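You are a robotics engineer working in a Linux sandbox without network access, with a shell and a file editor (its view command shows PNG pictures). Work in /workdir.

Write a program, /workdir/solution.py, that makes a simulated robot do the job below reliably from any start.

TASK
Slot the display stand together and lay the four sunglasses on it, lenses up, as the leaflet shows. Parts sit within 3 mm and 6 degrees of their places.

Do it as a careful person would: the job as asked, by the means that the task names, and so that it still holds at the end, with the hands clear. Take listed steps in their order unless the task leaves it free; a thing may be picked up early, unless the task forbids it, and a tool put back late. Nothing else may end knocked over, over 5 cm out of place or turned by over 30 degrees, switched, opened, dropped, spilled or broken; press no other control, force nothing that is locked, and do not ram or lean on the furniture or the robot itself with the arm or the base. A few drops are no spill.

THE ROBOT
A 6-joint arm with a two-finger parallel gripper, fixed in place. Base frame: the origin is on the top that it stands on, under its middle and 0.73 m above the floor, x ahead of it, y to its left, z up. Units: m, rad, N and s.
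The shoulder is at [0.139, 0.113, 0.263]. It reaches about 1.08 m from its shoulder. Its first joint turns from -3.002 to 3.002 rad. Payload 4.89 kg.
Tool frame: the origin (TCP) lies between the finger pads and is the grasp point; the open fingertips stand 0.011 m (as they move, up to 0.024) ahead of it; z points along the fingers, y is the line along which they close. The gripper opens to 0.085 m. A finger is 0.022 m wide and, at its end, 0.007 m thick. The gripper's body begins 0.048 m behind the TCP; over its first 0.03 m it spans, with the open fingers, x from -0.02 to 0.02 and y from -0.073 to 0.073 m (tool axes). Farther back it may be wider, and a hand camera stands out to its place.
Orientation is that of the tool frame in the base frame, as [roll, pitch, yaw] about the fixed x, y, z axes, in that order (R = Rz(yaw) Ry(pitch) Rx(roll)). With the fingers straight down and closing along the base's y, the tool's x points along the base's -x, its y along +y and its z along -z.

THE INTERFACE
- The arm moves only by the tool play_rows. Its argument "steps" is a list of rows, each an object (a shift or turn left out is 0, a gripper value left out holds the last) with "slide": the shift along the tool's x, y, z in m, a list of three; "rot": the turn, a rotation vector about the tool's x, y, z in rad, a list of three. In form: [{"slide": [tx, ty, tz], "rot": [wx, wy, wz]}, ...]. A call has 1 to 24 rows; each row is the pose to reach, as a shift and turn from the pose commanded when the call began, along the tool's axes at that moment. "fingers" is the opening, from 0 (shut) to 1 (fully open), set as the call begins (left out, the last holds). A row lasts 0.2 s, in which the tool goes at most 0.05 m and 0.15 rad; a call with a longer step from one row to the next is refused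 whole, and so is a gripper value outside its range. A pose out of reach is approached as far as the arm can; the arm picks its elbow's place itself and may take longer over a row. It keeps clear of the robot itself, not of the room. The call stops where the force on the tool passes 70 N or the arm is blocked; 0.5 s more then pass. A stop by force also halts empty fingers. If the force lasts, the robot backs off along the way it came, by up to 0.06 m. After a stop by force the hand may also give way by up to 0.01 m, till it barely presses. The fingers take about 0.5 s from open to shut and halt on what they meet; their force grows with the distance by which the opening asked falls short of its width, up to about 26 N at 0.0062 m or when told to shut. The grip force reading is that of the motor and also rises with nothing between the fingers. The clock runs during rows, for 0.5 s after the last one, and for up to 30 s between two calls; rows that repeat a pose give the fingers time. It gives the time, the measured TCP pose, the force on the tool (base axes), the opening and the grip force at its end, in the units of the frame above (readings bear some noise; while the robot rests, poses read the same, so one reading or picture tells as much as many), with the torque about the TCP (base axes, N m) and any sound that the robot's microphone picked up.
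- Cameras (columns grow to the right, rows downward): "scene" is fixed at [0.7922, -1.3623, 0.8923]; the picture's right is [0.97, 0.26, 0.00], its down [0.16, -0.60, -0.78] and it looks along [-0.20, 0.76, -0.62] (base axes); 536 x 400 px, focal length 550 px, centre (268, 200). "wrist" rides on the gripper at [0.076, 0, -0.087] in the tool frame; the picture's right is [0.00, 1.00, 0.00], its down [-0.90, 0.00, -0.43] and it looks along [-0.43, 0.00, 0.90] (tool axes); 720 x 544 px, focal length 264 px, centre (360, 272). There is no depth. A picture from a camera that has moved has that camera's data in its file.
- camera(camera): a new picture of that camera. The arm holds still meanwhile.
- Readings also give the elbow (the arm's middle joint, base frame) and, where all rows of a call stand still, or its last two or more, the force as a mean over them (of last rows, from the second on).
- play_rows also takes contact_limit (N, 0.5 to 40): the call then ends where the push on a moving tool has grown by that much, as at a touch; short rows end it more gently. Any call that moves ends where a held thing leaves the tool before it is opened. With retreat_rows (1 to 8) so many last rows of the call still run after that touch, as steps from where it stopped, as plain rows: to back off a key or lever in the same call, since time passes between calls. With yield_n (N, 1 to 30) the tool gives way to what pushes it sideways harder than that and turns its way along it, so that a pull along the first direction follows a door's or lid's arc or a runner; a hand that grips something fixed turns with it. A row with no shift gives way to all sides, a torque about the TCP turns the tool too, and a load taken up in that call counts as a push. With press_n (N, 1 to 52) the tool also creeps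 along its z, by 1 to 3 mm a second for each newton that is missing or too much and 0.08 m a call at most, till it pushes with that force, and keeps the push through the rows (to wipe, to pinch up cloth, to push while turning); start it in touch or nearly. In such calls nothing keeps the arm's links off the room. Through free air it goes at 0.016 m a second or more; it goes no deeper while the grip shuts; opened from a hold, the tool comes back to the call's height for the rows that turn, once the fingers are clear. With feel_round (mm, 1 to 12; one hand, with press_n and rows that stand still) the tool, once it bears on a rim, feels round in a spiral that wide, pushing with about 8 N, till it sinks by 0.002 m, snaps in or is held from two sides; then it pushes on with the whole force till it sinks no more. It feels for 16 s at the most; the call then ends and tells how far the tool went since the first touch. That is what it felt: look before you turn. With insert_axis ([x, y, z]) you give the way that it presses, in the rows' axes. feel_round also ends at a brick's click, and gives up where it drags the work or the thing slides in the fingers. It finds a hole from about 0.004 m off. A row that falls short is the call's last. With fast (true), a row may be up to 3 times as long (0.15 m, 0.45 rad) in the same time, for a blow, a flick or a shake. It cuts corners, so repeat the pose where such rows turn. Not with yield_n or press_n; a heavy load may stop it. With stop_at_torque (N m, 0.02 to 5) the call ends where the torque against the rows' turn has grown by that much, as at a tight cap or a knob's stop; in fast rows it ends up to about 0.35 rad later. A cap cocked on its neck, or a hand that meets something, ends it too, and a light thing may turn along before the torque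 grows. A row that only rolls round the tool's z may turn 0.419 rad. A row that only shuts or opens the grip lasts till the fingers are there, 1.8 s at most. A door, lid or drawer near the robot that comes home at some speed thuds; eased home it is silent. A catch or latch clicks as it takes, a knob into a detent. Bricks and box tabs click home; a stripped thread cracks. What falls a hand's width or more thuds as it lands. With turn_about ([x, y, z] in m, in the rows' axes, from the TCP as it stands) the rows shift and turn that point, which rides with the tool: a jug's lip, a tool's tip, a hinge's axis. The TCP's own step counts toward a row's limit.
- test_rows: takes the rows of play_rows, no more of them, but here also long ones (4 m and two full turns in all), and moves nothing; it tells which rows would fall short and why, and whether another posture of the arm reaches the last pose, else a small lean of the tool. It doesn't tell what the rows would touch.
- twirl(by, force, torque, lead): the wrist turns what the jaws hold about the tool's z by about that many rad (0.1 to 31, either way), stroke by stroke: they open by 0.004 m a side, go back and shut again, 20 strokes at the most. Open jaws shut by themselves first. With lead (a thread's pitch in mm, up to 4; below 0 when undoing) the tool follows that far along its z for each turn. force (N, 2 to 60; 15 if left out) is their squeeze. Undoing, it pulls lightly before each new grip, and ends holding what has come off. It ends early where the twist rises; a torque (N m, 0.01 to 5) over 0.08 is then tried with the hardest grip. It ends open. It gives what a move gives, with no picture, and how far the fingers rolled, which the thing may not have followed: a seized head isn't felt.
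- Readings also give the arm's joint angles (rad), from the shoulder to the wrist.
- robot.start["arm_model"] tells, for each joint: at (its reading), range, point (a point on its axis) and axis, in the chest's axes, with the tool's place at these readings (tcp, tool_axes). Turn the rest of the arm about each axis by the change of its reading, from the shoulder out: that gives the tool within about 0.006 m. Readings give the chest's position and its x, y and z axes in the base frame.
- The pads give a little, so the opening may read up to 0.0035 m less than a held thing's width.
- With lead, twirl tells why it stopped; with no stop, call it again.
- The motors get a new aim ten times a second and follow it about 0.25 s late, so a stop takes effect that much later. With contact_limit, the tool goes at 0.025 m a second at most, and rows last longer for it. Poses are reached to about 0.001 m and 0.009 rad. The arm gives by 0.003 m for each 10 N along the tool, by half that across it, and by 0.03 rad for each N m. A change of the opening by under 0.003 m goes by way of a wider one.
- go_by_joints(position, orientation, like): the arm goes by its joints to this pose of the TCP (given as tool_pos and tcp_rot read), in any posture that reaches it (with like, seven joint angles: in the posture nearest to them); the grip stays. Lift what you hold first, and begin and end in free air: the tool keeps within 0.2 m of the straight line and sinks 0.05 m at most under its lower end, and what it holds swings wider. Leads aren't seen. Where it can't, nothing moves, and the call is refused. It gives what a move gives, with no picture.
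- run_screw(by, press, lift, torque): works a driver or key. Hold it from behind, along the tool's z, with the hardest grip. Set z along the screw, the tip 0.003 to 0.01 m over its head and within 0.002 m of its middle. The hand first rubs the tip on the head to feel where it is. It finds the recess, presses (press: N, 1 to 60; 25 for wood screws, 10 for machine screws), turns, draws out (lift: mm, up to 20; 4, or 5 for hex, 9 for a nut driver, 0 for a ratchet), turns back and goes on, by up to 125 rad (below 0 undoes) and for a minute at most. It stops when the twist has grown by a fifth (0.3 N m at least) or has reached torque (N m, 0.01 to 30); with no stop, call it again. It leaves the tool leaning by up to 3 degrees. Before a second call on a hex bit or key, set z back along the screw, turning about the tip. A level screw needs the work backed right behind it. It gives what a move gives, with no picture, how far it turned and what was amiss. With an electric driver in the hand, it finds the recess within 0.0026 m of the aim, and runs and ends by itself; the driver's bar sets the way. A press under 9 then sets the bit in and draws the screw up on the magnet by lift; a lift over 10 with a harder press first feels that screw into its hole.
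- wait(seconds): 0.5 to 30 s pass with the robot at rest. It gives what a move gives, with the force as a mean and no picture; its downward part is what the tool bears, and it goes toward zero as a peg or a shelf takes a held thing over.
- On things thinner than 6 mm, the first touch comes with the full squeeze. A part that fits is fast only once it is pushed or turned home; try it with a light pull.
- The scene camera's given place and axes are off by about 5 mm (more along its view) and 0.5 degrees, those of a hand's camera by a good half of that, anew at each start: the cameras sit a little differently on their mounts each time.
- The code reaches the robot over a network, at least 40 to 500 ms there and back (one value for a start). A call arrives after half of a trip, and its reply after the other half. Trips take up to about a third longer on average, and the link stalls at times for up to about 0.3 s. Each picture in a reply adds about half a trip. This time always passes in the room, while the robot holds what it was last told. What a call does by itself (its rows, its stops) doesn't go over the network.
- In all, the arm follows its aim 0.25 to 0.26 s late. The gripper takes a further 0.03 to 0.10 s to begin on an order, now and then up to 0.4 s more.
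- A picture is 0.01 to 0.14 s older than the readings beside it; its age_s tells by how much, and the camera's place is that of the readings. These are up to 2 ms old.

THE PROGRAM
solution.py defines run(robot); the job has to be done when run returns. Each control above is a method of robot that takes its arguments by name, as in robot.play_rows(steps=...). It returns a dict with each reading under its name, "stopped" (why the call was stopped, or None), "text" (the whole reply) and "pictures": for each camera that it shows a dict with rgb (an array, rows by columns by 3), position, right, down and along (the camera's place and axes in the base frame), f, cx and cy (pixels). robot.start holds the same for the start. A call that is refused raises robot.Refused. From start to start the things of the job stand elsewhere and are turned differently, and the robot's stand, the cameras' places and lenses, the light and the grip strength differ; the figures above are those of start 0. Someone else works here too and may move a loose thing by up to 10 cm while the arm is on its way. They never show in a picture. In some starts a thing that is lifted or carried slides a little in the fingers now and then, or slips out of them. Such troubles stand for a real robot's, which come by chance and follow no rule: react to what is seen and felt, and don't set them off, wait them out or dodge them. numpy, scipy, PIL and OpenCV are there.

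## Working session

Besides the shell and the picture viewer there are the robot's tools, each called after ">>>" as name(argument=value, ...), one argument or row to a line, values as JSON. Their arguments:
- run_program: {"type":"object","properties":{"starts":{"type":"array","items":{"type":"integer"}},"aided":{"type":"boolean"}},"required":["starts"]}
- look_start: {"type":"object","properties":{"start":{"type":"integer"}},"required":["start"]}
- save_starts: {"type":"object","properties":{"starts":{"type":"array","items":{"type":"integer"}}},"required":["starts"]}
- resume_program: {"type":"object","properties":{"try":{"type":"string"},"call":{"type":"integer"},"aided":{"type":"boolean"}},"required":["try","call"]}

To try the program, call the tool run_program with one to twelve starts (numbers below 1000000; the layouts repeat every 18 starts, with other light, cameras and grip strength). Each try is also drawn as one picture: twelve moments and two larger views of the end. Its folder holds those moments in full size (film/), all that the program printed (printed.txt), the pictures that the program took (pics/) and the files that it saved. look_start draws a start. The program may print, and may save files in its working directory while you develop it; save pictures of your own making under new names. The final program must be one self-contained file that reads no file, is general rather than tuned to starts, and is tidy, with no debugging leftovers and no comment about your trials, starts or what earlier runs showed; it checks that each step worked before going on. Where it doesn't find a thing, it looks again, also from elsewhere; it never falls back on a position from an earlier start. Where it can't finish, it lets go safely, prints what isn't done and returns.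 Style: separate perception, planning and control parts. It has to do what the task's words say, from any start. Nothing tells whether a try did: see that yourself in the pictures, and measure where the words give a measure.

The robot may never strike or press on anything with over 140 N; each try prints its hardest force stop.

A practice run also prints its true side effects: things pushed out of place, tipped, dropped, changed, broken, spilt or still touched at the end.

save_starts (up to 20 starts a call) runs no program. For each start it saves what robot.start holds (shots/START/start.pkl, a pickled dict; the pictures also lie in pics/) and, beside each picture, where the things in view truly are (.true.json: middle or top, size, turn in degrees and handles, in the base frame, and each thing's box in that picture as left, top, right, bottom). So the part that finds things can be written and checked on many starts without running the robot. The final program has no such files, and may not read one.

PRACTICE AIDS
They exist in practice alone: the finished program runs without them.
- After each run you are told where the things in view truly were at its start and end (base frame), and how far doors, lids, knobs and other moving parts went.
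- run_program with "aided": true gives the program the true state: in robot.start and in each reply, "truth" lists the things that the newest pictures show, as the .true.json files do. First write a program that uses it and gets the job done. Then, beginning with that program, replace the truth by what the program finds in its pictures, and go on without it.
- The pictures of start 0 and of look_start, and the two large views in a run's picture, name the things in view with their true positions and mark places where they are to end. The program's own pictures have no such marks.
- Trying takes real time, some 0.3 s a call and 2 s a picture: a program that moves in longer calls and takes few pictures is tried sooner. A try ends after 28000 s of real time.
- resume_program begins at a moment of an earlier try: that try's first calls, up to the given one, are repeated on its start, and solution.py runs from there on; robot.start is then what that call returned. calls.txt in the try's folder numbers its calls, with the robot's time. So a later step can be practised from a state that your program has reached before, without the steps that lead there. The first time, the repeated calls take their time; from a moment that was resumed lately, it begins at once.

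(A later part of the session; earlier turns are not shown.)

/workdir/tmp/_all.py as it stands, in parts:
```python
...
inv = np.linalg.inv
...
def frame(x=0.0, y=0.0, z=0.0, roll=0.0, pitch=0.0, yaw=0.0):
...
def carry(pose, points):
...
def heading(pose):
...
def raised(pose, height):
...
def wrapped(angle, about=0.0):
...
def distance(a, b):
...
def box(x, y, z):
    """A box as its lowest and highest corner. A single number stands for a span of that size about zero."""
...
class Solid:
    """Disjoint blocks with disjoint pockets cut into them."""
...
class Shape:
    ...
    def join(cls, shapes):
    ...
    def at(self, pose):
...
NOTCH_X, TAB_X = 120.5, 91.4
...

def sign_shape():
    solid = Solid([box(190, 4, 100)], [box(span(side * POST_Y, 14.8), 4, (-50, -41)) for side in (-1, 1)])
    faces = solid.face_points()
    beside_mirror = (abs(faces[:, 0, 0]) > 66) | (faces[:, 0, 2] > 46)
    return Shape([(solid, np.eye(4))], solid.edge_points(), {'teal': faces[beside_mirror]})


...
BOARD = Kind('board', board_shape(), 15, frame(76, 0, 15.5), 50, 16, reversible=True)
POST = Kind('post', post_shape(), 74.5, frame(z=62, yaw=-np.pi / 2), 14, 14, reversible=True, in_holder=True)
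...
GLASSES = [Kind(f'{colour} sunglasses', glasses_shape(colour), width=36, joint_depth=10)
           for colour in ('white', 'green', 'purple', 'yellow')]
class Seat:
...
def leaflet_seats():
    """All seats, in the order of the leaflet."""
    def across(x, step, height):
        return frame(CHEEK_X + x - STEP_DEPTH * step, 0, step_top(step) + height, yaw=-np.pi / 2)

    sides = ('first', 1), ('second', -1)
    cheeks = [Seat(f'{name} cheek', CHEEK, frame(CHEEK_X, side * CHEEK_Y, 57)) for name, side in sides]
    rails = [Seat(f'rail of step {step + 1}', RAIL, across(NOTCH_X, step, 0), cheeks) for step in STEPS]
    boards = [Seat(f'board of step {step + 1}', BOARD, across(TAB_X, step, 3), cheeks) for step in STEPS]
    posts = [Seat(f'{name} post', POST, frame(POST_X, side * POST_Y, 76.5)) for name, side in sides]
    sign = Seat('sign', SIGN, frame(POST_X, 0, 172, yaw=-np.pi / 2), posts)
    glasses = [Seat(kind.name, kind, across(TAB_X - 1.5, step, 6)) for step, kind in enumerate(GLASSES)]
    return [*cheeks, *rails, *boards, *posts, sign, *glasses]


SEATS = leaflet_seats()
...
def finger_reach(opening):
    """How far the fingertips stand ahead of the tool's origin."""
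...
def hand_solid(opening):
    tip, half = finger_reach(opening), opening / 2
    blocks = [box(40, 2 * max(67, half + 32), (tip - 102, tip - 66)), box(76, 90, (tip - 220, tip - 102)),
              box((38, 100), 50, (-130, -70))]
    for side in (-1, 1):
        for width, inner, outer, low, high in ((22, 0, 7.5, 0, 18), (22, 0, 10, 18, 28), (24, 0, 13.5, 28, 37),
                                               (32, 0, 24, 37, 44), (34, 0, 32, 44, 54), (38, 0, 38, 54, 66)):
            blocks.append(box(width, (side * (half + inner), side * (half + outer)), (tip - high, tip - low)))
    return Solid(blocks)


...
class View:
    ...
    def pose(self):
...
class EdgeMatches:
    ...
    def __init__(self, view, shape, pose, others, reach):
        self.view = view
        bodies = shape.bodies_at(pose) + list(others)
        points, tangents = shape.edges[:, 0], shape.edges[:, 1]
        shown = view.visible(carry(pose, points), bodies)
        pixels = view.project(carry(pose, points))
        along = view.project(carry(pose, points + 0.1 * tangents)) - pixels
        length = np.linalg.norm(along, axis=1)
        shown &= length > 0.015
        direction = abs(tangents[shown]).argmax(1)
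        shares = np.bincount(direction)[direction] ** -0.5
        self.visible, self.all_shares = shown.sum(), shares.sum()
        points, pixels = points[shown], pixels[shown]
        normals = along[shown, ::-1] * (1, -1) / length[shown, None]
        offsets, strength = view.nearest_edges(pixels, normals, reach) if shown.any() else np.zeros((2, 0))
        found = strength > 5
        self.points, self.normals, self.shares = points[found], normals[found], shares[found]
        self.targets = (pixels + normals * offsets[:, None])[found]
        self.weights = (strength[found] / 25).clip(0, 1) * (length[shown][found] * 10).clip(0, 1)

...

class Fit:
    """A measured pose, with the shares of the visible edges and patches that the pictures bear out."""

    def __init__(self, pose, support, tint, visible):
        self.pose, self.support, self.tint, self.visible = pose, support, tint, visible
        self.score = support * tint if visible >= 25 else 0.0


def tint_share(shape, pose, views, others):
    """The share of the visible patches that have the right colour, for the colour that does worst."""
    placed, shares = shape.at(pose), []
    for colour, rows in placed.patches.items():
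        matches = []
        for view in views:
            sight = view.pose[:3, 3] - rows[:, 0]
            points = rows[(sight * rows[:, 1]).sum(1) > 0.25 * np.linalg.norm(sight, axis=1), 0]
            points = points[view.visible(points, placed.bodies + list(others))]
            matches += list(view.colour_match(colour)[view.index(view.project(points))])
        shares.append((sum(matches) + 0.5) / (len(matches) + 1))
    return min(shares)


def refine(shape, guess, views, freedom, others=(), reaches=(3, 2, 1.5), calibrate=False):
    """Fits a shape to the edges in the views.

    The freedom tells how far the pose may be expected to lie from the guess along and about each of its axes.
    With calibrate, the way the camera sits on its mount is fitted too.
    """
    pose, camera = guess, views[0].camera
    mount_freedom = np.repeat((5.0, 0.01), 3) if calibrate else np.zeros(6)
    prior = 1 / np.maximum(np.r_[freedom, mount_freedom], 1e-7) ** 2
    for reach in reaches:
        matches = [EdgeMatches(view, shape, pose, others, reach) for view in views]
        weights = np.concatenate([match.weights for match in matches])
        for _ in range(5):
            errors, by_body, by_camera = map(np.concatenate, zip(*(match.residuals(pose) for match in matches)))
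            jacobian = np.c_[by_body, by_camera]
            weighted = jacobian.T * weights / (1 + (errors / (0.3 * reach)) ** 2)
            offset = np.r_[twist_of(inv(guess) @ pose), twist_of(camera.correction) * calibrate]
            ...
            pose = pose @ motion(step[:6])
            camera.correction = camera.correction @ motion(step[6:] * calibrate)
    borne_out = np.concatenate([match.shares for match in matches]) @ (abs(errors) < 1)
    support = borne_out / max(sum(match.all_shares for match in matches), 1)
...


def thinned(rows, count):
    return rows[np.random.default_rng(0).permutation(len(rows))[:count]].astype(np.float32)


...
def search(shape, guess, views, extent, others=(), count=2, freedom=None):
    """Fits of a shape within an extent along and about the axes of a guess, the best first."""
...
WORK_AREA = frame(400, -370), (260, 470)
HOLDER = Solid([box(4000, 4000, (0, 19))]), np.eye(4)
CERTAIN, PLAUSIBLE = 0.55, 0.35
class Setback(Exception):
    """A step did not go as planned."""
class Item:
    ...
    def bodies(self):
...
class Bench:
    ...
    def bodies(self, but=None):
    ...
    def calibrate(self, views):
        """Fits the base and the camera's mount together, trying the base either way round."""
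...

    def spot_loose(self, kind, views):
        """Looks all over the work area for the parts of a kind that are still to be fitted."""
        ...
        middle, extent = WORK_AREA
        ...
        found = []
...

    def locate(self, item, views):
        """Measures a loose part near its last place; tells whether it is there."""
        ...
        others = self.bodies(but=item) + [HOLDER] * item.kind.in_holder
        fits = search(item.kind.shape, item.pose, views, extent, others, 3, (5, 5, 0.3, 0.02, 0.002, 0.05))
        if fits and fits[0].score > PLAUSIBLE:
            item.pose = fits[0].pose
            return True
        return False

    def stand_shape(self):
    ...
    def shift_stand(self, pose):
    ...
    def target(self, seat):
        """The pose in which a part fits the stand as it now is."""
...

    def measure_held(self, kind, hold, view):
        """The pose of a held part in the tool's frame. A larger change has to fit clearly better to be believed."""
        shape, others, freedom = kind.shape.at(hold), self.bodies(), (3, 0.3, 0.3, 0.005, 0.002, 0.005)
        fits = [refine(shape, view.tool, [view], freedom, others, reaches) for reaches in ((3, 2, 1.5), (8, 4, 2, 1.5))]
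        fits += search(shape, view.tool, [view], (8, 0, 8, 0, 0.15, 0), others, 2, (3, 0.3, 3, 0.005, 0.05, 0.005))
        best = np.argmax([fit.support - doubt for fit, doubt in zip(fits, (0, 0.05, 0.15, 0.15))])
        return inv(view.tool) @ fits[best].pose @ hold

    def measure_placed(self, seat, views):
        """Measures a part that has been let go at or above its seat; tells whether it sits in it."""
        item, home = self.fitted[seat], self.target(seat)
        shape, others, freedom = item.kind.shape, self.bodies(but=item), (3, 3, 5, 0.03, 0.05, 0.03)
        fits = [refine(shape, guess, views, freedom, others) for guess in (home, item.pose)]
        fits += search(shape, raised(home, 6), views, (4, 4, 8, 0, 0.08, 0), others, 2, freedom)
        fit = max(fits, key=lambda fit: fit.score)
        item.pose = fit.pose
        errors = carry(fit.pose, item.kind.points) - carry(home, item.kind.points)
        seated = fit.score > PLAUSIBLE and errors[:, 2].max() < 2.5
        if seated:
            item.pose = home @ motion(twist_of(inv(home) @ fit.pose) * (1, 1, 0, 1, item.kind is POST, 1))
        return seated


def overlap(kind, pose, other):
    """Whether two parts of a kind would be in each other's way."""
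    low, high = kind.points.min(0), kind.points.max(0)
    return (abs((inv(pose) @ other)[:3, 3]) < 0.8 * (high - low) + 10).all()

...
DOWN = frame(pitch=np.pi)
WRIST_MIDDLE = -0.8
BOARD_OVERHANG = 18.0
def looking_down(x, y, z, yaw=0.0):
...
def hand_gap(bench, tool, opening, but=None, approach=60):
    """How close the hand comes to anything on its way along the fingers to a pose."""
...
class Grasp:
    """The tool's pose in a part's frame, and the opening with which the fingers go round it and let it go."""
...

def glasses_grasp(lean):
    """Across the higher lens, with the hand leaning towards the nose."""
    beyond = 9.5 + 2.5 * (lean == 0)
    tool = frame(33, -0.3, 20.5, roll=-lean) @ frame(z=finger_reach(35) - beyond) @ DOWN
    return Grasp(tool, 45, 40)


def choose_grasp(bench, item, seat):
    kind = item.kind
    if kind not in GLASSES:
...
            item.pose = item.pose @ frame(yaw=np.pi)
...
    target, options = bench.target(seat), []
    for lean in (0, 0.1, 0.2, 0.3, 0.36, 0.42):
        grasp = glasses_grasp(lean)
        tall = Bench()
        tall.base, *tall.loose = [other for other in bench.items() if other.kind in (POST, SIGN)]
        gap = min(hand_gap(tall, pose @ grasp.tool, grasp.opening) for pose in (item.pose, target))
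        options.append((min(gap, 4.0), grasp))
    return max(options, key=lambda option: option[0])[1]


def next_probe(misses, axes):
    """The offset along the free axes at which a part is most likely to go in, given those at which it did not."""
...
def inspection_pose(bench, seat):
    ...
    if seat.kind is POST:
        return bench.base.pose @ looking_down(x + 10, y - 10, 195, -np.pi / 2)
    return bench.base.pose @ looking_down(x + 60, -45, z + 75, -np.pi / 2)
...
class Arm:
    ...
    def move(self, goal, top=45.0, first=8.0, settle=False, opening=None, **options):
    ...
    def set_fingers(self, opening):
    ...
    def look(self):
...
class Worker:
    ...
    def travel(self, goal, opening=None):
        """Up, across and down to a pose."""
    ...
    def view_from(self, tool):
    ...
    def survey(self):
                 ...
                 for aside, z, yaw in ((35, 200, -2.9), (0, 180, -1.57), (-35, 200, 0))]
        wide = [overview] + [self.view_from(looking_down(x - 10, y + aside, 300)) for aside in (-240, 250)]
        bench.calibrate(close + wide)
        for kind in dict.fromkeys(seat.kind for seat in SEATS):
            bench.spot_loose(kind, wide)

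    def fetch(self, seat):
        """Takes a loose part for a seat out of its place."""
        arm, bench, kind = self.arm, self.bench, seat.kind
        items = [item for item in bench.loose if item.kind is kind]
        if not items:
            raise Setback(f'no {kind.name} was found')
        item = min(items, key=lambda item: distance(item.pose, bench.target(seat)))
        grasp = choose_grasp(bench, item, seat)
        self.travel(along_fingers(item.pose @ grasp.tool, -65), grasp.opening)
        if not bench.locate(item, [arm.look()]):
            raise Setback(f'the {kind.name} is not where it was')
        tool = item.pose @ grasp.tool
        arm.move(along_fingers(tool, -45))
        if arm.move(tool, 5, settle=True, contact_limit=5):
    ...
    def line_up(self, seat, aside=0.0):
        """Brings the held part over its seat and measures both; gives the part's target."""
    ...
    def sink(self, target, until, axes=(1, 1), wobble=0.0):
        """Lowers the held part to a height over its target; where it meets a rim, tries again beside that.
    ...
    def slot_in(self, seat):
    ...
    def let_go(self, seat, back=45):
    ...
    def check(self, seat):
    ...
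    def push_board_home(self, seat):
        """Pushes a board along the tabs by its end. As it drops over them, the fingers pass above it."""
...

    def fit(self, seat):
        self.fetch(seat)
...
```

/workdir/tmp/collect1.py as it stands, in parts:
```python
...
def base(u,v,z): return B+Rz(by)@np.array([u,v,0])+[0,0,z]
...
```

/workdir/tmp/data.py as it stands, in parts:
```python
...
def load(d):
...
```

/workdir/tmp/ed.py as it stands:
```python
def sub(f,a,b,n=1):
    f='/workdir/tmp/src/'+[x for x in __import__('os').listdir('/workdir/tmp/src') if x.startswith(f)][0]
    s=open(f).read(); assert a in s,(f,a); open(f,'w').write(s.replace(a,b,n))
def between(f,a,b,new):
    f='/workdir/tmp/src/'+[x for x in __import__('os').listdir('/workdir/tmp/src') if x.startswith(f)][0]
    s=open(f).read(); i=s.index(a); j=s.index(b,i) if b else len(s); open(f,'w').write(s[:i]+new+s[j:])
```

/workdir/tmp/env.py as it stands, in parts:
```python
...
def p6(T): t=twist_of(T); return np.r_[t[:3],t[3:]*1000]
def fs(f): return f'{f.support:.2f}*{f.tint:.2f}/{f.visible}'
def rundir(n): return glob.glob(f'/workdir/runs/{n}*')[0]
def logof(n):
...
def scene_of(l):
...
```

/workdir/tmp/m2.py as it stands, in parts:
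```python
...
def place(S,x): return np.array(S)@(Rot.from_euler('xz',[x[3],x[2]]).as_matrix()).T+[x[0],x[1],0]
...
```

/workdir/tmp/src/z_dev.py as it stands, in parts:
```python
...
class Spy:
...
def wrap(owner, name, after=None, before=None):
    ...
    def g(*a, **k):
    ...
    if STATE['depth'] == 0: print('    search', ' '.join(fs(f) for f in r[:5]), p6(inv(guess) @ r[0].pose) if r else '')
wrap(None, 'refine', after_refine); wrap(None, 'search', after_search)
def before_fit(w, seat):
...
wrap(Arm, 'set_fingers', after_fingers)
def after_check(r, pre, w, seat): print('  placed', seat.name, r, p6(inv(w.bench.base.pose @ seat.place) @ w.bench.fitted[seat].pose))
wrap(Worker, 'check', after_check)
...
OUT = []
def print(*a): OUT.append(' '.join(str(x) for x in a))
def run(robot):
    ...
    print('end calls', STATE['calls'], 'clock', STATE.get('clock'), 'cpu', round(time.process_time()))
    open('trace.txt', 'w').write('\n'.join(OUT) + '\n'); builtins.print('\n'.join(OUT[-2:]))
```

View /workdir/tmp/a.png

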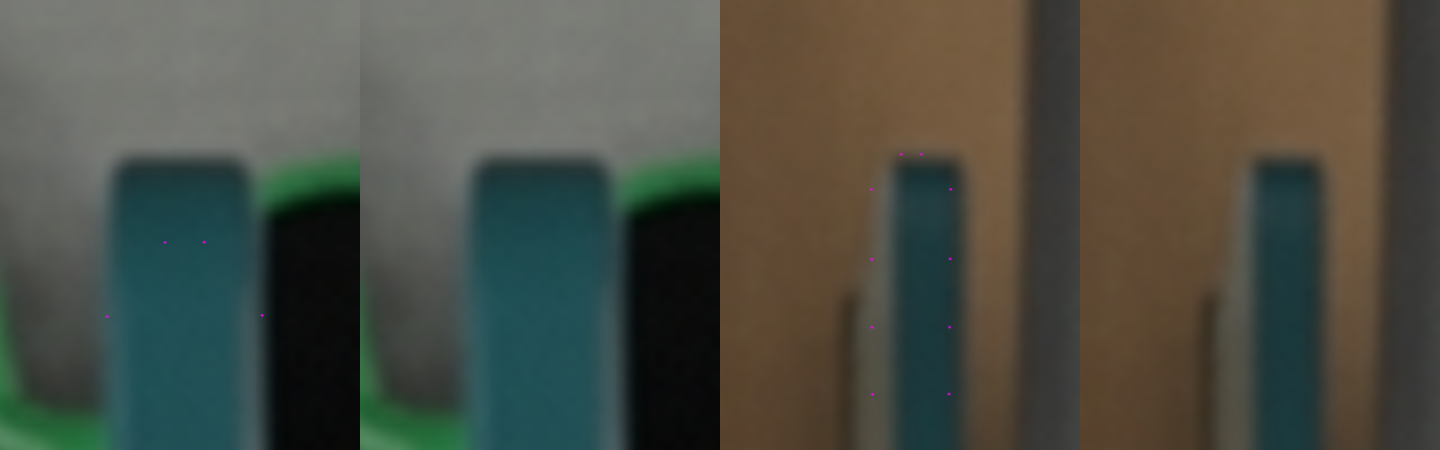

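```bash
cd /workdir/tmp; python3 - <<'E'
from ed import *
# perception
sub('b','((22, 0, 7.5, 0, 18), (22, 0, 10, 18, 28), (24, 0, 13.5, 28, 37),','((22, 0, 7.5, 0, 13), (22, 0, 12.5, 13, 28), (24, 0, 13.5, 28, 37),')
between('b','class Fit:','def tint_share','''class Fit:
    """A measured pose, with the shares of its edges that are found, that are crisp, and of patches that match."""

    def __init__(self, pose, support, crispness, tint, visible):
        self.pose, self.support, self.tint, self.visible = pose, support, tint, visible
        self.outline = (support + crispness) / 2
        self.score = self.outline * tint if visible >= 25 else 0.0


''')
sub('b','''        self.weights = (strength[found] / 25).clip(0, 1) * (length[shown][found] * 10).clip(0, 1)''','''        self.crispness = (strength[found] / 25).clip(0, 1)
        self.weights = self.crispness * (length[shown][found] * 10).clip(0, 1)''')
between('b','    borne_out = ','def thinned','''    shares = np.concatenate([match.shares for match in matches]) * (abs(errors) < 1)
    shares /= max(sum(match.all_shares for match in matches), 1)
    return Fit(pose, shares.sum(), shares @ np.concatenate([match.crispness for match in matches]),
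               tint_share(shape, pose, views, others), sum(match.visible for match in matches))


def refine_lengthwise(shape, guess, views, freedom, others):
    """Fits a shape of which little shows where it lies along x, as when a plate is seen edge-on."""
    fits = [refine(shape, guess @ frame(x), views, freedom, others, (4, 2, 1.5)) for x in np.arange(-7.5, 8, 1.5)]
    return max(fits, key=lambda fit: fit.outline - 0.012 * distance(fit.pose, guess))


''')
# bench
between('c','    def measure_held','def overlap','''    def measure_held(self, kind, hold, view):
        """The pose of a held part in the tool's frame. A larger change has to fit clearly better to be believed."""
        shape, others = kind.shape.at(hold), self.bodies()
        fit = refine_lengthwise(shape, view.tool, [view], (1, 0.3, 0.3, 0.005, 0.002, 0.005), others)
        slid = search(shape, view.tool, [view], (8, 0, 8, 0, 0.15, 0), others, 2, (3, 0.3, 3, 0.005, 0.05, 0.005))
        if slid and slid[0].outline > fit.outline + 0.12:
            fit = slid[0]
        return inv(view.tool) @ fit.pose @ hold

    def measure_placed(self, seat, views):
        """Measures a part that has been let go at or above its seat; tells whether it sits in it."""
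        item, home = self.fitted[seat], self.target(seat)
        shape, others, freedom = item.kind.shape, self.bodies(but=item), (3, 3, 5, 0.03, 0.05, 0.03)
        seated = refine(shape, home, views, (1.5, 1.5, 0, 0.01, 0.01 * (item.kind is POST), 0.02), others, (4, 2, 1.5))
        fits = [refine(shape, guess, views, freedom, others) for guess in (home, item.pose)]
        fits += search(shape, raised(home, 6), views, (10, 6, 8, 0, 0.08, 0), others, 2, freedom)
        fit = max(fits, key=lambda fit: fit.score)
        errors = carry(fit.pose, item.kind.points) - carry(home, item.kind.points)
        if fit.score > seated.score + 0.05 and (errors[:, 2].max() > 2.5 or distance(fit.pose, home) > 4):
            item.pose = fit.pose
            return False
        item.pose = seated.pose
        return seated.score > PLAUSIBLE


''')
between('c','    def spot_loose','    def locate','''    def spot_loose(self, kind, views, anyhow=False):
        """Looks all over the work area for the parts of a kind that are still to be fitted.

        They normally lie lengthwise; with anyhow, they may be turned any way.
        """
        wanted = sum(seat.kind is kind and seat not in self.fitted for seat in SEATS)
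        middle, extent = WORK_AREA
        turn = 0.45 if not anyhow else np.pi / 2 if kind.reversible else np.pi
        taken = [item for item in self.fitted.values() if item.kind is kind]
        found = []
        for fit in search(kind.shape, raised(middle, kind.rest_height), views, (*extent, 0, 0, 0, turn),
                          [HOLDER] * kind.in_holder, count=2 * wanted + 3):
            if fit.score > 0.25 and all(not overlap(kind, fit.pose, other.pose) for other in taken + found):
                found.append(Item(kind, fit.pose))
        self.loose = [item for item in self.loose if item.kind is not kind] + found[:wanted]

''')
sub('c','''        fits = search(item.kind.shape, item.pose, views, extent, others, 3, (5, 5, 0.3, 0.02, 0.002, 0.05))
        if fits and fits[0].score > PLAUSIBLE:
            item.pose = fits[0].pose
            return True
        return False
''','''        freedom = 5, 5, 0.3, 0.02, 0.002, 0.05
        fits = search(item.kind.shape, item.pose, views, extent, others, 3, freedom)
        if not fits or fits[0].score < PLAUSIBLE:
            return False
        item.pose = refine_lengthwise(item.kind.shape, fits[0].pose, views, freedom, others).pose
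        return True

    def find_stand(self, views):
        """Looks for the stand within a hand's length of its last place."""
        shape = self.stand_shape()
        fits = [refine(shape, self.base.pose, views, (3, 3, 0, 0, 0, 0.02))]
        if fits[0].support < 0.75:
            fits += search(shape, self.base.pose, views, (130, 130, 0, 0, 0, 0.6), count=4)
        fit = max(fits, key=lambda fit: fit.support)
        if fit.support < CERTAIN:
            raise Setback('the stand is not in view')
        self.shift_stand(fit.pose)
''')
sub('a','across(TAB_X - 1.5, step, 6)','across(TAB_X, step, 6)')
# planning
between('d','def glasses_grasp','def next_probe','''def glasses_grasp(lean):
    """Across the higher lens, with the hand leaning towards the nose."""
    beyond = 5.5 + 17.4 * np.sin(lean)
    return Grasp(frame(33, -0.3, 20.5, roll=-lean) @ frame(z=finger_reach(35) - beyond) @ DOWN, 45, 39)


def choose_grasp(bench, item, seat):
    kind = item.kind
    if kind not in GLASSES:
        if kind.reversible and abs(wrapped(heading(item.pose @ kind.grip) - WRIST_MIDDLE)) > np.pi / 2:
            item.pose = item.pose @ frame(yaw=np.pi)
        return Grasp(kind.grip @ DOWN, kind.width + 14, kind.width + 10)

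    def room(grasp):
        return min(hand_gap(bench, item.pose @ grasp.tool, grasp.opening, item) - 1.5,
                   hand_gap(bench, bench.target(seat) @ grasp.tool, grasp.release, item), 1.5)

    return max(map(glasses_grasp, np.arange(0, 0.45, 0.06)), key=room)


''')
sub('d','looking_down(x + 10, y - 10, 195, -np.pi / 2)','looking_down(x + 60, -60, 215, -np.pi / 2)')
# control
between('e','        wide = [overview]','    def fetch','''        wide = [overview] + [self.view_from(looking_down(x - 10, y + aside, 300)) for aside in (-240, 250)]
        bench.calibrate(close + wide)
        for kind in dict.fromkeys(seat.kind for seat in SEATS):
            bench.spot_loose(kind, wide)

    def look_around(self, kind):
        """Finds the stand and the loose parts of a kind anew."""
        arm, bench = self.arm, self.bench
        x, y = bench.base.pose[:2, 3]
        views = []
        for aside in (0, -240, 250):
            self.travel(looking_down(max(x, 380), y + aside, 340))
            views.append(arm.look())
        bench.find_stand(views)
        if not arm.load:
            bench.spot_loose(kind, views, anyhow=True)

''')
between('e','    def fit(self',None,'''    def put(self, seat):
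        """Puts the held part into its seat and lets go."""
        if seat.kind is BOARD:
            self.sink(raised(self.line_up(seat, BOARD_OVERHANG), 6), -2, (0, 1))
            self.let_go(seat, 25)
            self.push_board_home(seat)
        elif seat.kind in GLASSES:
            self.sink(self.line_up(seat), -3, (0, 1))
            self.let_go(seat)
        else:
            self.slot_in(seat)
            self.let_go(seat)

    def recover(self, seat):
        arm = self.arm
        if arm.load and arm.opening < arm.load.kind.width - 3.5:
            arm.load = None
        if not arm.load:
            arm.set_fingers(max(arm.opening + 6, 20))
        arm.move(raised(arm.aim, 40), 10, 2)
        self.look_around(seat.kind)

    def fit(self, seat):
        for attempt in range(3):
            try:
                if attempt:
                    self.recover(seat)
                if seat not in self.bench.fitted:
                    if not self.arm.load:
                        self.fetch(seat)
                    self.put(seat)
                if self.check(seat):
                    return
                raise Setback('it is not in its seat')
            except Setback as setback:
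                print(f'{seat.name}: {setback}')
        raise Setback(f'gave up on the {seat.name}')
''')
sub('e','''                if self.check(seat):
                    return
                raise Setback('it is not in its seat')
''','''                if self.check(seat):
                    return
                break
''')
# dev
sub('z',"def fs(f): return f'{f.support:.2f}*{f.tint:.2f}/{f.visible}'","def fs(f): return f'{f.support:.2f},{f.outline:.2f}*{f.tint:.2f}/{f.visible}'")
sub('z',"wrap(None, 'refine', after_refine);","""def after_length(r, pre, shape, guess, *a, **k): print('    length', fs(r), p6(inv(guess) @ r.pose))
wrap(None, 'refine_lengthwise', after_length)
def after_grasp(r, pre, bench, item, seat):
    if item.kind in GLASSES: print('    lean', p6(r.tool @ DOWN)[3].round(), round(hand_gap(bench, item.pose @ r.tool, r.opening, item), 1), round(hand_gap(bench, bench.target(seat) @ r.tool, r.release, item), 1))
wrap(None, 'choose_grasp', after_grasp)
wrap(None, 'refine', after_refine);""")
sub('z',"def after_check(r, pre, w, seat): print(","def after_check(r, pre, w, seat): STATE.setdefault('done', []).append(r); print(")
sub('z',"builtins.print('\\n'.join(OUT[-2:]))","builtins.print('\\n'.join([l for l in OUT[:-1] if l[0] not in ' =' or l.startswith('  placed') and 'False' in l][-8:] + OUT[-1:]))")
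E
sed -i "s/^def fs(f).*/def fs(f): return f'{f.support:.2f},{f.outline:.2f}*{f.tint:.2f}\/{f.visible}'/" env.py
cat > t8.py <<'E'
from env import *
for run,calls in (('024',(245,266,292,314,335,353,373)),('021',(67,85,106,127))):
  L=logof(run)
  for c in calls:
    if c not in L: print(c,'?',list(L)); continue
    v,b,h=scene_of(L[c]); t=time.time(); r=b.measure_held(h[0],h[1],v); print(c,h[0].name,p6(r@inv(h[1])),round(time.time()-t,1))
L=logof('024')
for c,n in ((306,'white'),(327,'green'),(345,'purple'),(365,'yellow')):
    v,b,h=scene_of(L[c]); s=SEAT[n+' sunglasses']; it=[i for i in b.loose if i.kind is s.kind][0]
    print(n,[(round(l,2),round(hand_gap(b,it.pose@g.tool,g.opening,it),1),round(hand_gap(b,b.target(s)@g.tool,g.release,it),1)) for l in np.arange(0,.45,.06) for g in [glasses_grasp(l)]])
E
python3 t8.py | sed 's/np.float64//g'
```

```text
245 post [ 0.13 -0.04  0.07 -5.41 -0.03  0.84] 0.3
266 post [ 0.07 -0.01  0.08 -1.66 -0.1   0.  ] 0.2
292 sign [ 1.69 -0.22 -0.   -0.42  0.02  1.83] 0.2
314 white sunglasses [ 0.05 -0.49 -0.22  2.05 -0.12 -3.51] 0.3
335 green sunglasses [ 0.22 -0.11 -0.08  0.44  0.26  5.53] 0.3
353 purple sunglasses [-0.06 -0.3  -0.03  0.91 -0.56  8.79] 0.3
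373 yellow sunglasses [-0.15 -0.03 -0.08 -1.29 -0.14  3.45] 0.3
67 rail [-1.33 -0.18 -0.01  0.61  0.03  0.56] 0.2
85 rail [-1.43 -0.16 -0.    0.56  0.03  0.04] 0.2
106 rail [-2.06 -0.11 -0.02  0.41  0.01  0.43] 0.2
127 rail [-0.96 -0.02 -0.03  0.07  0.08 -0.13] 0.2
white [((0.0), (25.5), (-1.5)), ((0.06), (26.3), (-0.8)), ((0.12), (27.2), (0.0)), ((0.18), (27.5), (0.8)), ((0.24), (27.2), (1.7)), ((0.3), (26.9), (2.6)), ((0.36), (26.7), (2.5)), ((0.42), (26.5), (0.2))]
green [((0.0), (-5.4), (-1.5)), ((0.06), (-0.7), (-0.7)), ((0.12), (0.0), (0.1)), ((0.18), (0.4), (0.9)), ((0.24), (0.5), (1.8)), ((0.3), (5.4), (2.6)), ((0.36), (10.2), (2.2)), ((0.42), (7.9), (0.2))]
purple [((0.0), (10.5), (-0.7)), ((0.06), (15.1), (0.0)), ((0.12), (19.2), (0.9)), ((0.18), (22.5), (1.5)), ((0.24), (26.1), (1.9)), ((0.3), (29.7), (2.2)), ((0.36), (30.0), (1.8)), ((0.42), (29.9), (0.4))]
yellow [((0.0), (56.3), (-16.6)), ((0.06), 20.0, (-17.7)), ((0.12), 20.0, (-14.8)), ((0.18), 20.0, (-10.5)), ((0.24), 20.0, (-6.3)), ((0.3), 20.0, (-2.4)), ((0.36), 20.0, (1.3)), ((0.42), 20.0, (0.7))]
```

```bash
cd /workdir/tmp; python3 - <<'E'
from ed import *
sub('a',"solid = Solid([box(190, 4, 100)],","solid = Solid([box(188.4, 4, 100)],")
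sub('a','def sign_shape():\n','def sign_shape():\n    """The sign, as long as its rounded corners make it look from above."""\n')
E
python3 build.py dev
```

```text
(no output)
```

>>> run_program(
  starts=[37,38,39,40,41,42],
  aided=true,
)

```text
start 37: the program ran to its end; ended at 116 s after 45 calls; force stops 0; side effects: none; picture: runs/025_start37/film.png
truly, at the start (base frame, m): stand base middle [0.455, -0.432, 0.009], turned 89.0 degrees; stepped cheek middle [0.304, -0.116, 0.057], turned 76.0 degrees; forked post middle [0.473, -0.149, 0.075], turned 76.0 degrees; stepped cheek middle [0.312, -0.081, 0.057], turned 76.0 degrees; forked post middle [0.487, -0.095, 0.075], turned 76.0 degrees; mirror sign middle [0.339, -0.049, 0.054], turned 166.0 degrees; front rail middle [0.521, -0.758, 0.018], turned 180.0 degrees; shelf board middle [0.54, -0.666, 0.015], turned 178.0 degrees; white sunglasses middle [0.531, -0.231, 0.013], turned 178.0 degrees; front rail middle [0.349, -0.758, 0.018], turned 180.0 degrees; shelf board middle [0.354, -0.66, 0.015], turned 178.0 degrees; green sunglasses middle [0.343, -0.29, 0.013], turned -179.0 degrees; front rail middle [0.521, -0.722, 0.018], turned 180.0 degrees; shelf board middle [0.543, -0.586, 0.015], turned 178.0 degrees; purple sunglasses middle [0.507, -0.295, 0.013], turned 174.0 degrees; front rail middle [0.349, -0.722, 0.018], turned 180.0 degrees
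truly, at the end (base frame, m): stand base middle [0.455, -0.432, 0.009], turned 89.0 degrees; stepped cheek middle [0.304, -0.116, 0.057], turned 76.0 degrees; forked post middle [0.473, -0.149, 0.075], turned 76.0 degrees; stepped cheek middle [0.312, -0.081, 0.057], turned 76.0 degrees; forked post middle [0.487, -0.095, 0.075], turned 76.0 degrees; mirror sign middle [0.339, -0.049, 0.054], turned 166.0 degrees; front rail middle [0.521, -0.758, 0.018], turned 180.0 degrees; shelf board middle [0.54, -0.666, 0.015], turned 178.0 degrees; white sunglasses middle [0.531, -0.231, 0.013], turned 178.0 degrees; front rail middle [0.349, -0.758, 0.018], turned 180.0 degrees; shelf board middle [0.354, -0.66, 0.015], turned 178.0 degrees; green sunglasses middle [0.343, -0.29, 0.013], turned -179.0 degrees; front rail middle [0.521, -0.722, 0.018], turned 180.0 degrees; shelf board middle [0.543, -0.586, 0.015], turned 178.0 degrees; purple sunglasses middle [0.507, -0.295, 0.013], turned 174.0 degrees; front rail middle [0.349, -0.722, 0.018], turned 180.0 degrees
first cheek: the arm was held up
first cheek: the arm was held up
first cheek: the arm was held up
SETBACK gave up on the first cheek
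end calls 45 clock 115.8 cpu 33

start 38: the program ran to its end; ended at 238 s after 94 calls; force stops 0; side effects: stand rail2 is still touched; picture: runs/025_start38/film.png
truly, at the start (base frame, m): stand base middle [0.435, -0.34, 0.009], turned 89.0 degrees; stepped cheek middle [0.422, -0.014, 0.057], turned 89.0 degrees; forked post middle [0.595, -0.01, 0.075], turned 89.0 degrees; stepped cheek middle [0.423, 0.022, 0.057], turned 89.0 degrees; forked post middle [0.596, 0.046, 0.075], turned 89.0 degrees; mirror sign middle [0.441, 0.059, 0.054], turned 179.0 degrees; front rail middle [0.535, -0.669, 0.018], turned 180.0 degrees; shelf board middle [0.534, -0.576, 0.015], turned 178.0 degrees; white sunglasses middle [0.518, -0.125, 0.013], turned 177.0 degrees; front rail middle [0.363, -0.668, 0.018], turned 180.0 degrees; shelf board middle [0.348, -0.569, 0.015], turned 178.0 degrees; green sunglasses middle [0.34, -0.204, 0.013], turned 172.0 degrees; front rail middle [0.536, -0.633, 0.018], turned 180.0 degrees; shelf board middle [0.537, -0.496, 0.015], turned 178.0 degrees; purple sunglasses middle [0.546, -0.189, 0.013], turned -171.0 degrees; front rail middle [0.364, -0.632, 0.018], turned 180.0 degrees
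truly, at the end (base frame, m): stand base middle [0.435, -0.34, 0.009], turned 89.0 degrees; stepped cheek middle [0.445, -0.29, 0.057], turned 89.0 degrees; forked post middle [0.596, -0.008, 0.075], turned 91.0 degrees; stepped cheek middle [0.444, -0.39, 0.057], turned 89.0 degrees; forked post middle [0.595, 0.048, 0.075], turned 91.0 degrees; mirror sign middle [0.439, 0.051, 0.054], turned -179.0 degrees; front rail middle [0.535, -0.669, 0.018], turned 180.0 degrees; shelf board middle [0.534, -0.576, 0.015], turned 178.0 degrees; white sunglasses middle [0.518, -0.125, 0.013], turned 177.0 degrees; front rail middle [0.363, -0.668, 0.018], turned 180.0 degrees; shelf board middle [0.348, -0.569, 0.015], turned 178.0 degrees; green sunglasses middle [0.34, -0.204, 0.013], turned 172.0 degrees; front rail middle [0.574, -0.333, 0.062], turned 89.0 degrees; shelf board middle [0.537, -0.496, 0.015], turned 178.0 degrees; purple sunglasses middle [0.546, -0.189, 0.013], turned -171.0 degrees; front rail middle [0.364, -0.632, 0.018], turned 180.0 degrees
rail of step 1: the stand is not where it was
rail of step 1: the stand is not where it was
rail of step 1: the stand is not where it was
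SETBACK gave up on the rail of step 1
end calls 94 clock 236.7 cpu 23

start 39: the program ran to its end; ended at 111 s after 42 calls; force stops 0; side effects: none; picture: runs/025_start39/film.png
truly, at the start (base frame, m): stand base middle [0.386, -0.429, 0.009], turned 94.0 degrees; stepped cheek middle [0.323, -0.103, 0.057], turned 80.0 degrees; forked post middle [0.495, -0.125, 0.075], turned 80.0 degrees; stepped cheek middle [0.329, -0.068, 0.057], turned 80.0 degrees; forked post middle [0.505, -0.07, 0.075], turned 80.0 degrees; mirror sign middle [0.354, -0.034, 0.054], turned 170.0 degrees; front rail middle [0.466, -0.767, 0.018], turned 178.0 degrees; shelf board middle [0.503, -0.662, 0.015], turned 180.0 degrees; white sunglasses middle [0.463, -0.198, 0.013], turned -178.0 degrees; front rail middle [0.294, -0.761, 0.018], turned 178.0 degrees; shelf board middle [0.317, -0.66, 0.015], turned 180.0 degrees; green sunglasses middle [0.295, -0.288, 0.013], turned -173.0 degrees; front rail middle [0.467, -0.731, 0.018], turned 178.0 degrees; shelf board middle [0.503, -0.582, 0.015], turned 180.0 degrees; purple sunglasses middle [0.463, -0.289, 0.013], turned -174.0 degrees; front rail middle [0.295, -0.725, 0.018], turned 178.0 degrees
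truly, at the end (base frame, m): stand base middle [0.386, -0.429, 0.009], turned 94.0 degrees; stepped cheek middle [0.323, -0.103, 0.057], turned 80.0 degrees; forked post middle [0.495, -0.125, 0.075], turned 80.0 degrees; stepped cheek middle [0.329, -0.068, 0.057], turned 80.0 degrees; forked post middle [0.505, -0.07, 0.075], turned 80.0 degrees; mirror sign middle [0.354, -0.034, 0.054], turned 170.0 degrees; front rail middle [0.466, -0.767, 0.018], turned 178.0 degrees; shelf board middle [0.503, -0.662, 0.015], turned 180.0 degrees; white sunglasses middle [0.463, -0.198, 0.013], turned -178.0 degrees; front rail middle [0.294, -0.761, 0.018], turned 178.0 degrees; shelf board middle [0.317, -0.66, 0.015], turned 180.0 degrees; green sunglasses middle [0.295, -0.288, 0.013], turned -173.0 degrees; front rail middle [0.467, -0.731, 0.018], turned 178.0 degrees; shelf board middle [0.503, -0.582, 0.015], turned 180.0 degrees; purple sunglasses middle [0.463, -0.289, 0.013], turned -174.0 degrees; front rail middle [0.295, -0.725, 0.018], turned 178.0 degrees
first cheek: the arm was held up
first cheek: the arm was held up
first cheek: the arm was held up
SETBACK gave up on the first cheek
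end calls 42 clock 111.2 cpu 34

start 40: the program ran to its end; ended at 120 s after 42 calls; force stops 0; side effects: none; picture: runs/025_start40/film.png
truly, at the start (base frame, m): stand base middle [0.375, -0.38, 0.009], turned 86.0 degrees; stepped cheek middle [0.331, -0.058, 0.057], turned 85.0 degrees; forked post middle [0.504, -0.066, 0.075], turned 85.0 degrees; stepped cheek middle [0.334, -0.022, 0.057], turned 85.0 degrees; forked post middle [0.509, -0.01, 0.075], turned 85.0 degrees; mirror sign middle [0.355, 0.014, 0.054], turned 175.0 degrees; front rail middle [0.47, -0.715, 0.018], turned -179.0 degrees; shelf board middle [0.476, -0.612, 0.015], turned -178.0 degrees; white sunglasses middle [0.508, -0.135, 0.013], turned 178.0 degrees; front rail middle [0.298, -0.718, 0.018], turned -179.0 degrees; shelf board middle [0.29, -0.619, 0.015], turned -178.0 degrees; green sunglasses middle [0.264, -0.243, 0.013], turned -178.0 degrees; front rail middle [0.47, -0.679, 0.018], turned -179.0 degrees; shelf board middle [0.473, -0.532, 0.015], turned -178.0 degrees; purple sunglasses middle [0.443, -0.237, 0.013], turned 175.0 degrees; front rail middle [0.298, -0.682, 0.018], turned -179.0 degrees
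truly, at the end (base frame, m): stand base middle [0.375, -0.38, 0.009], turned 86.0 degrees; stepped cheek middle [0.331, -0.058, 0.057], turned 85.0 degrees; forked post middle [0.504, -0.066, 0.075], turned 85.0 degrees; stepped cheek middle [0.334, -0.022, 0.057], turned 85.0 degrees; forked post middle [0.509, -0.01, 0.075], turned 85.0 degrees; mirror sign middle [0.355, 0.014, 0.054], turned 175.0 degrees; front rail middle [0.47, -0.715, 0.018], turned -179.0 degrees; shelf board middle [0.476, -0.612, 0.015], turned -178.0 degrees; white sunglasses middle [0.508, -0.135, 0.013], turned 178.0 degrees; front rail middle [0.298, -0.718, 0.018], turned -179.0 degrees; shelf board middle [0.29, -0.619, 0.015], turned -178.0 degrees; green sunglasses middle [0.264, -0.243, 0.013], turned -178.0 degrees; front rail middle [0.47, -0.679, 0.018], turned -179.0 degrees; shelf board middle [0.473, -0.532, 0.015], turned -178.0 degrees; purple sunglasses middle [0.443, -0.237, 0.013], turned 175.0 degrees; front rail middle [0.298, -0.682, 0.018], turned -179.0 degrees
first cheek: the arm was held up
first cheek: the arm was held up
first cheek: the arm was held up
SETBACK gave up on the first cheek
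end calls 42 clock 119.5 cpu 33

start 41: the program ran to its end; ended at 647 s after 382 calls; force stops 0; side effects: stand rail1 is still touched; picture: runs/025_start41/film.png
truly, at the start (base frame, m): stand base middle [0.462, -0.434, 0.009], turned 94.0 degrees; stepped cheek middle [0.378, -0.132, 0.057], turned 90.0 degrees; forked post middle [0.551, -0.122, 0.075], turned 90.0 degrees; stepped cheek middle [0.378, -0.096, 0.057], turned 90.0 degrees; forked post middle [0.551, -0.067, 0.075], turned 90.0 degrees; mirror sign middle [0.396, -0.058, 0.054], turned -180.0 degrees; front rail middle [0.542, -0.765, 0.018], turned -179.0 degrees; shelf board middle [0.509, -0.666, 0.015], turned 178.0 degrees; white sunglasses middle [0.511, -0.19, 0.013], turned -172.0 degrees; front rail middle [0.37, -0.768, 0.018], turned -179.0 degrees; shelf board middle [0.323, -0.659, 0.015], turned 178.0 degrees; green sunglasses middle [0.355, -0.295, 0.013], turned -175.0 degrees; front rail middle [0.541, -0.729, 0.018], turned -179.0 degrees; shelf board middle [0.512, -0.586, 0.015], turned 178.0 degrees; purple sunglasses middle [0.527, -0.275, 0.013], turned -160.0 degrees; front rail middle [0.369, -0.732, 0.018], turned -179.0 degrees
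truly, at the end (base frame, m): stand base middle [0.462, -0.435, 0.009], turned 94.0 degrees; stepped cheek middle [0.469, -0.384, 0.057], turned 94.0 degrees; forked post middle [0.551, -0.123, 0.075], turned 90.0 degrees; stepped cheek middle [0.475, -0.484, 0.057], turned 94.0 degrees; forked post middle [0.551, -0.067, 0.075], turned 90.0 degrees; mirror sign middle [0.396, -0.058, 0.054], turned -180.0 degrees; front rail middle [0.542, -0.765, 0.018], turned -179.0 degrees; shelf board middle [0.509, -0.666, 0.015], turned 178.0 degrees; white sunglasses middle [0.511, -0.19, 0.013], turned -172.0 degrees; front rail middle [0.467, -0.42, 0.09], turned 93.0 degrees; shelf board middle [0.323, -0.659, 0.015], turned 178.0 degrees; green sunglasses middle [0.355, -0.295, 0.013], turned -175.0 degrees; front rail middle [0.593, -0.425, 0.038], turned 93.0 degrees; shelf board middle [0.512, -0.586, 0.015], turned 178.0 degrees; purple sunglasses middle [0.527, -0.275, 0.013], turned -160.0 degrees; front rail middle [0.53, -0.43, 0.06], turned 93.0 degrees
rail of step 3: the rail does not go in
rail of step 3: the rail does not go in
rail of step 3: the rail does not go in
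SETBACK gave up on the rail of step 3
end calls 382 clock 646.7 cpu 29

start 42: the program ran to its end; ended at 113 s after 42 calls; force stops 0; side effects: none; picture: runs/025_start42/film.png
truly, at the start (base frame, m): stand base middle [0.3, -0.427, 0.009], turned 95.0 degrees; stepped cheek middle [0.301, -0.137, 0.057], turned 100.0 degrees; forked post middle [0.47, -0.099, 0.075], turned 100.0 degrees; stepped cheek middle [0.294, -0.101, 0.057], turned 100.0 degrees; forked post middle [0.46, -0.043, 0.075], turned 100.0 degrees; mirror sign middle [0.306, -0.061, 0.054], turned -170.0 degrees; front rail middle [0.421, -0.758, 0.018], turned 180.0 degrees; shelf board middle [0.429, -0.653, 0.015], turned -177.0 degrees; white sunglasses middle [0.439, -0.225, 0.013], turned 173.0 degrees; front rail middle [0.249, -0.758, 0.018], turned 180.0 degrees; shelf board middle [0.243, -0.662, 0.015], turned -177.0 degrees; green sunglasses middle [0.246, -0.284, 0.013], turned -173.0 degrees; front rail middle [0.421, -0.722, 0.018], turned 180.0 degrees; shelf board middle [0.425, -0.573, 0.015], turned -177.0 degrees; purple sunglasses middle [0.42, -0.287, 0.013], turned -178.0 degrees; front rail middle [0.249, -0.722, 0.018], turned 180.0 degrees
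truly, at the end (base frame, m): stand base middle [0.3, -0.427, 0.009], turned 95.0 degrees; stepped cheek middle [0.301, -0.137, 0.057], turned 100.0 degrees; forked post middle [0.47, -0.099, 0.075], turned 100.0 degrees; stepped cheek middle [0.294, -0.101, 0.057], turned 100.0 degrees; forked post middle [0.46, -0.043, 0.075], turned 100.0 degrees; mirror sign middle [0.306, -0.061, 0.054], turned -170.0 degrees; front rail middle [0.421, -0.758, 0.018], turned 180.0 degrees; shelf board middle [0.429, -0.653, 0.015], turned -177.0 degrees; white sunglasses middle [0.439, -0.225, 0.013], turned 173.0 degrees; front rail middle [0.249, -0.758, 0.018], turned 180.0 degrees; shelf board middle [0.243, -0.662, 0.015], turned -177.0 degrees; green sunglasses middle [0.246, -0.284, 0.013], turned -173.0 degrees; front rail middle [0.421, -0.722, 0.018], turned 180.0 degrees; shelf board middle [0.425, -0.573, 0.015], turned -177.0 degrees; purple sunglasses middle [0.42, -0.287, 0.013], turned -178.0 degrees; front rail middle [0.249, -0.722, 0.018], turned 180.0 degrees
first cheek: the arm was held up
first cheek: the arm was held up
first cheek: the arm was held up
SETBACK gave up on the first cheek
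end calls 42 clock 113.2 cpu 34
```

```bash
cd /workdir/runs; for s in 37 39 40 42; do echo "--- $s"; grep -m2 '!' 025_start$s/trace.txt | cut -c1-700; done; echo; sed -n '/== first cheek/,$p' 025_start38/trace.txt | cut -c1-150 | head -70
```

```text
--- 37
    ! 19 ["out of reach, approached as far as the arm can: row 1 (row 1: the arm would meet the robot's body; short by 0.004 m and 0.0 rad)"]
    ! 32 ["out of reach, approached as far as the arm can: row 1 (row 1: the arm would meet the robot's body; short by 0.004 m and 0.0 rad)"]
--- 39
    ! 18 ["out of reach, approached as far as the arm can: row 5 (row 5: the arm would meet the robot's body; short by 0.007 m and 0.0 rad)"]
    ! 30 ["out of reach, approached as far as the arm can: row 4 (row 4: the arm would meet the robot's body; short by 0.003 m and 0.0 rad)"]
--- 40
    ! 18 ["out of reach, approached as far as the arm can: row 3 (row 3: the arm would meet the robot's body; short by 0.005 m and 0.0 rad)"]
    ! 30 ["out of reach, approached as far as the arm can: row 3 (row 3: the arm would meet the robot's body; short by 0.005 m and 0.0 rad)"]
--- 42
    ! 18 ["out of reach, approached as far as the arm can: row 5 (row 5: the arm would meet the robot's body; short by 0.003 m and 0.0 rad)"]
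    ! 30 ["out of reach, approached as far as the arm can: row 6 (row 6: the arm would meet the robot's body; short by 0.007 m and 0.0 rad)"]

== first cheek call 14 clock 37.8 cpu 16
    search 0.95,0.93*0.99/242 0.87,0.84*0.99/227 0.78,0.76*0.95/257 [-0.1  0.2  0.2  7.1 -0.6  0.6]
    length 0.95,0.94*0.99/243 [-0.   0.1  0.1  4.5 -0.4 -1.4]
    fingers 0 6.1 [1.2 0.2 0. ]
    length 0.81,0.80*0.98/68 [ 0.  -0.7 -0.1 -1.9  0.  -3. ]
    search 0.92,0.92*0.98/158 0.70,0.69*0.98/153 [ 0.  -0.8 -0.4 -6.5 -3.5 -1.2]
    refine 1.00,1.00*0.78/368 [ 0.  -0.2  0.   0.   0.  -0.5]
    refine 1.00,1.00*0.78/368 [-0. -0.  0.  0.  0. -0.]
    peck 27 1 [  4.2  -0.   13.2  -0.1 -29.5   4. ] [ 0.4  0.4 -0.6]
    peck 29 0 [  4.1   0.7   8.9  -2.1 -29.5   4. ] [-0.2  0.3 -0.9]
    peck 30 1 [ -0.2   0.5   8.6  -2.1 -29.5   4. ] [ 0.3  0.  -0.1]
    peck 32 0 [  0.2   0.1   2.8  -0.1 -27.5   4. ] [0.2 0.5 0.3]
    peck 33 1 [ 0.  -0.2  1.   1.9 -3.5  4. ] [ 0.1  0.5 -0.8]
    fingers 16 16.0 [-0.8 -0.9  0.2]
    refine 0.99,0.97*0.82/546 [-0.4  0.   0.  -0.  -0.   1.6]
    refine 0.95,0.94*0.99/195 [ 0.2 -0.1  0.  -2.   0.  -0.8]
    refine 0.94,0.93*0.99/195 [ 0.6 -0.2 -0.9 10.1 -8.4 -1.8]
    refine 0.94,0.94*0.99/195 [ 0.3 -0.3 -2.3  8.5 -5.4 -4.1]
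    search 0.95,0.94*0.99/195 0.94,0.94*0.99/195 [ 0.6 -0.2 -6.9 10.9 -9.4 -1.8]
  placed first cheek True [ 0.2 -0.1  0.  -2.   0.  -0.8]
== second cheek call 37 clock 100.3 cpu 18
    search 0.51,0.45*0.96/261 0.63,0.61*0.68/120 0.59,0.55*0.67/133 [  3.5  14.1  -0.   17.1  -0.6 -70. ]
    length 0.55,0.48*0.96/259 [ 0.1  0.3 -0.  16.   0.1 -5.7]
    fingers 0 6.0 [-0.7  0.7  0.3]
    length 0.96,0.95*0.98/158 [ 0.7 -1.   0.  -5.4 -0.3  1.2]
    search 0.99,0.98*0.95/159 0.85,0.84*0.99/160 [ 0.3 -1.   0.4 -5.  -6.9  1.3]
    refine 0.89,0.87*0.85/453 [ 0.4  0.4 -0.  -0.  -0.  -0.4]
    refine 0.90,0.87*0.85/274 [ 0.   0.   0.   0.   0.  -0.1]
    peck 50 1 [  4.4  -0.2  13.3  -5.2 -31.    0.4] [ 0.1 -0.5 -0.6]
    peck 52 0 [  4.2   0.2   8.9  -6.2 -31.    0.4] [-0.1 -0.2 -0.9]
    peck 53 1 [ -1.1   0.2   8.8  -6.2 -31.    0.4] [ 0.3  0.1 -0.4]
    peck 55 1 [ -0.5  -0.2   7.5  -5.2 -31.   -1.6] [ 0.6 -0.4 -0.8]
    peck 57 0 [ -0.8   0.1   3.1  -5.2 -31.    0.4] [-0.2  0.  -1. ]
    peck 58 1 [-1.5  0.2  0.3 -0.2  2.  -1.5] [ 0.3 -0.8  0. ]
    fingers 16 16.0 [-0.3 -0.4 -0.4]
    refine 0.94,0.92*0.92/588 [-0.4 -0.6 -0.   0.  -0.  -1. ]
    refine 0.94,0.92*0.99/175 [-0.3  0.   0.   1.9  0.   0.2]
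    refine 0.93,0.92*0.99/175 [-0.1  0.2 -1.1 -8.3 -4.5  1.2]
    refine 0.94,0.93*0.99/175 [ 0.8 -0.4 -1.1 -7.7 -6.3  1.8]
    search 0.93,0.93*0.99/175 0.89,0.87*0.99/185 [-0.1  0.2 -7.1 -8.5 -4.5  1.2]
  placed second cheek True [-0.3  0.   0.   1.9  0.   0.2]
== rail of step 1 call 62 clock 155.6 cpu 20
    search 1.00,1.00*0.99/112 0.93,0.93*0.94/112 0.84,0.83*0.88/116 [-0.5 -0.1 -0.   0.3  0.1  3.5]
    length 1.00,1.00*0.99/112 [-0.   0.  -0.   0.3  0.1 -0. ]
    fingers 0 6.1 [-0.1  0.1 -1. ]
    length 0.91,0.91*0.84/81 [-0.7 -0.8  0.1  0.9 -0.1 -3.5]
    search 0.77,0.77*0.82/74 0.74,0.74*0.83/73 [  -7.8   -0.6    4.1    3.1 -131.4   -3.2]
    refine 0.41,0.31*0.36/469 [ 0.4 -0.2  0.   0.  -0.   8.6]
rail of step 1: the stand is not where it was
    refine 0.95,0.93*0.77/3355 [ 0.2  0.2  0.   0.  -0.   0.4]
    length 0.97,0.97*0.83/82 [-0.  -0.2  0.  -1.9 -0.1  2.7]
    search 0.90,0.90*0.83/82 0.83,0.83*0.84/84 [   2.    -0.2   -5.6   -1.7 -109.3    2.5]
    refine 0.50,0.37*0.36/459 [ 0.2 -0.5  0.  -0.  -0.  -1.3]
rail of step 1: the stand is not where it was
    refine 0.95,0.93*0.77/3375 [-0. -0. -0.  0. -0. -0.]
    length 0.97,0.97*0.83/82 [-0.  -0.1  0.  -1.2 -0.1  1.1]
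    search 0.96,0.96*0.82/86 0.87,0.86*0.87/82 [  0.9  -0.2  -3.4  -1.4 -55.1   2.5]
    refine 0.42,0.32*0.37/467 [ 0.2 -0.4  0.  -0.  -0.  -1.4]
rail of step 1: the stand is not where it was
SETBACK gave up on the rail of step 1
end calls 94 clock 236.7 cpu 23
```

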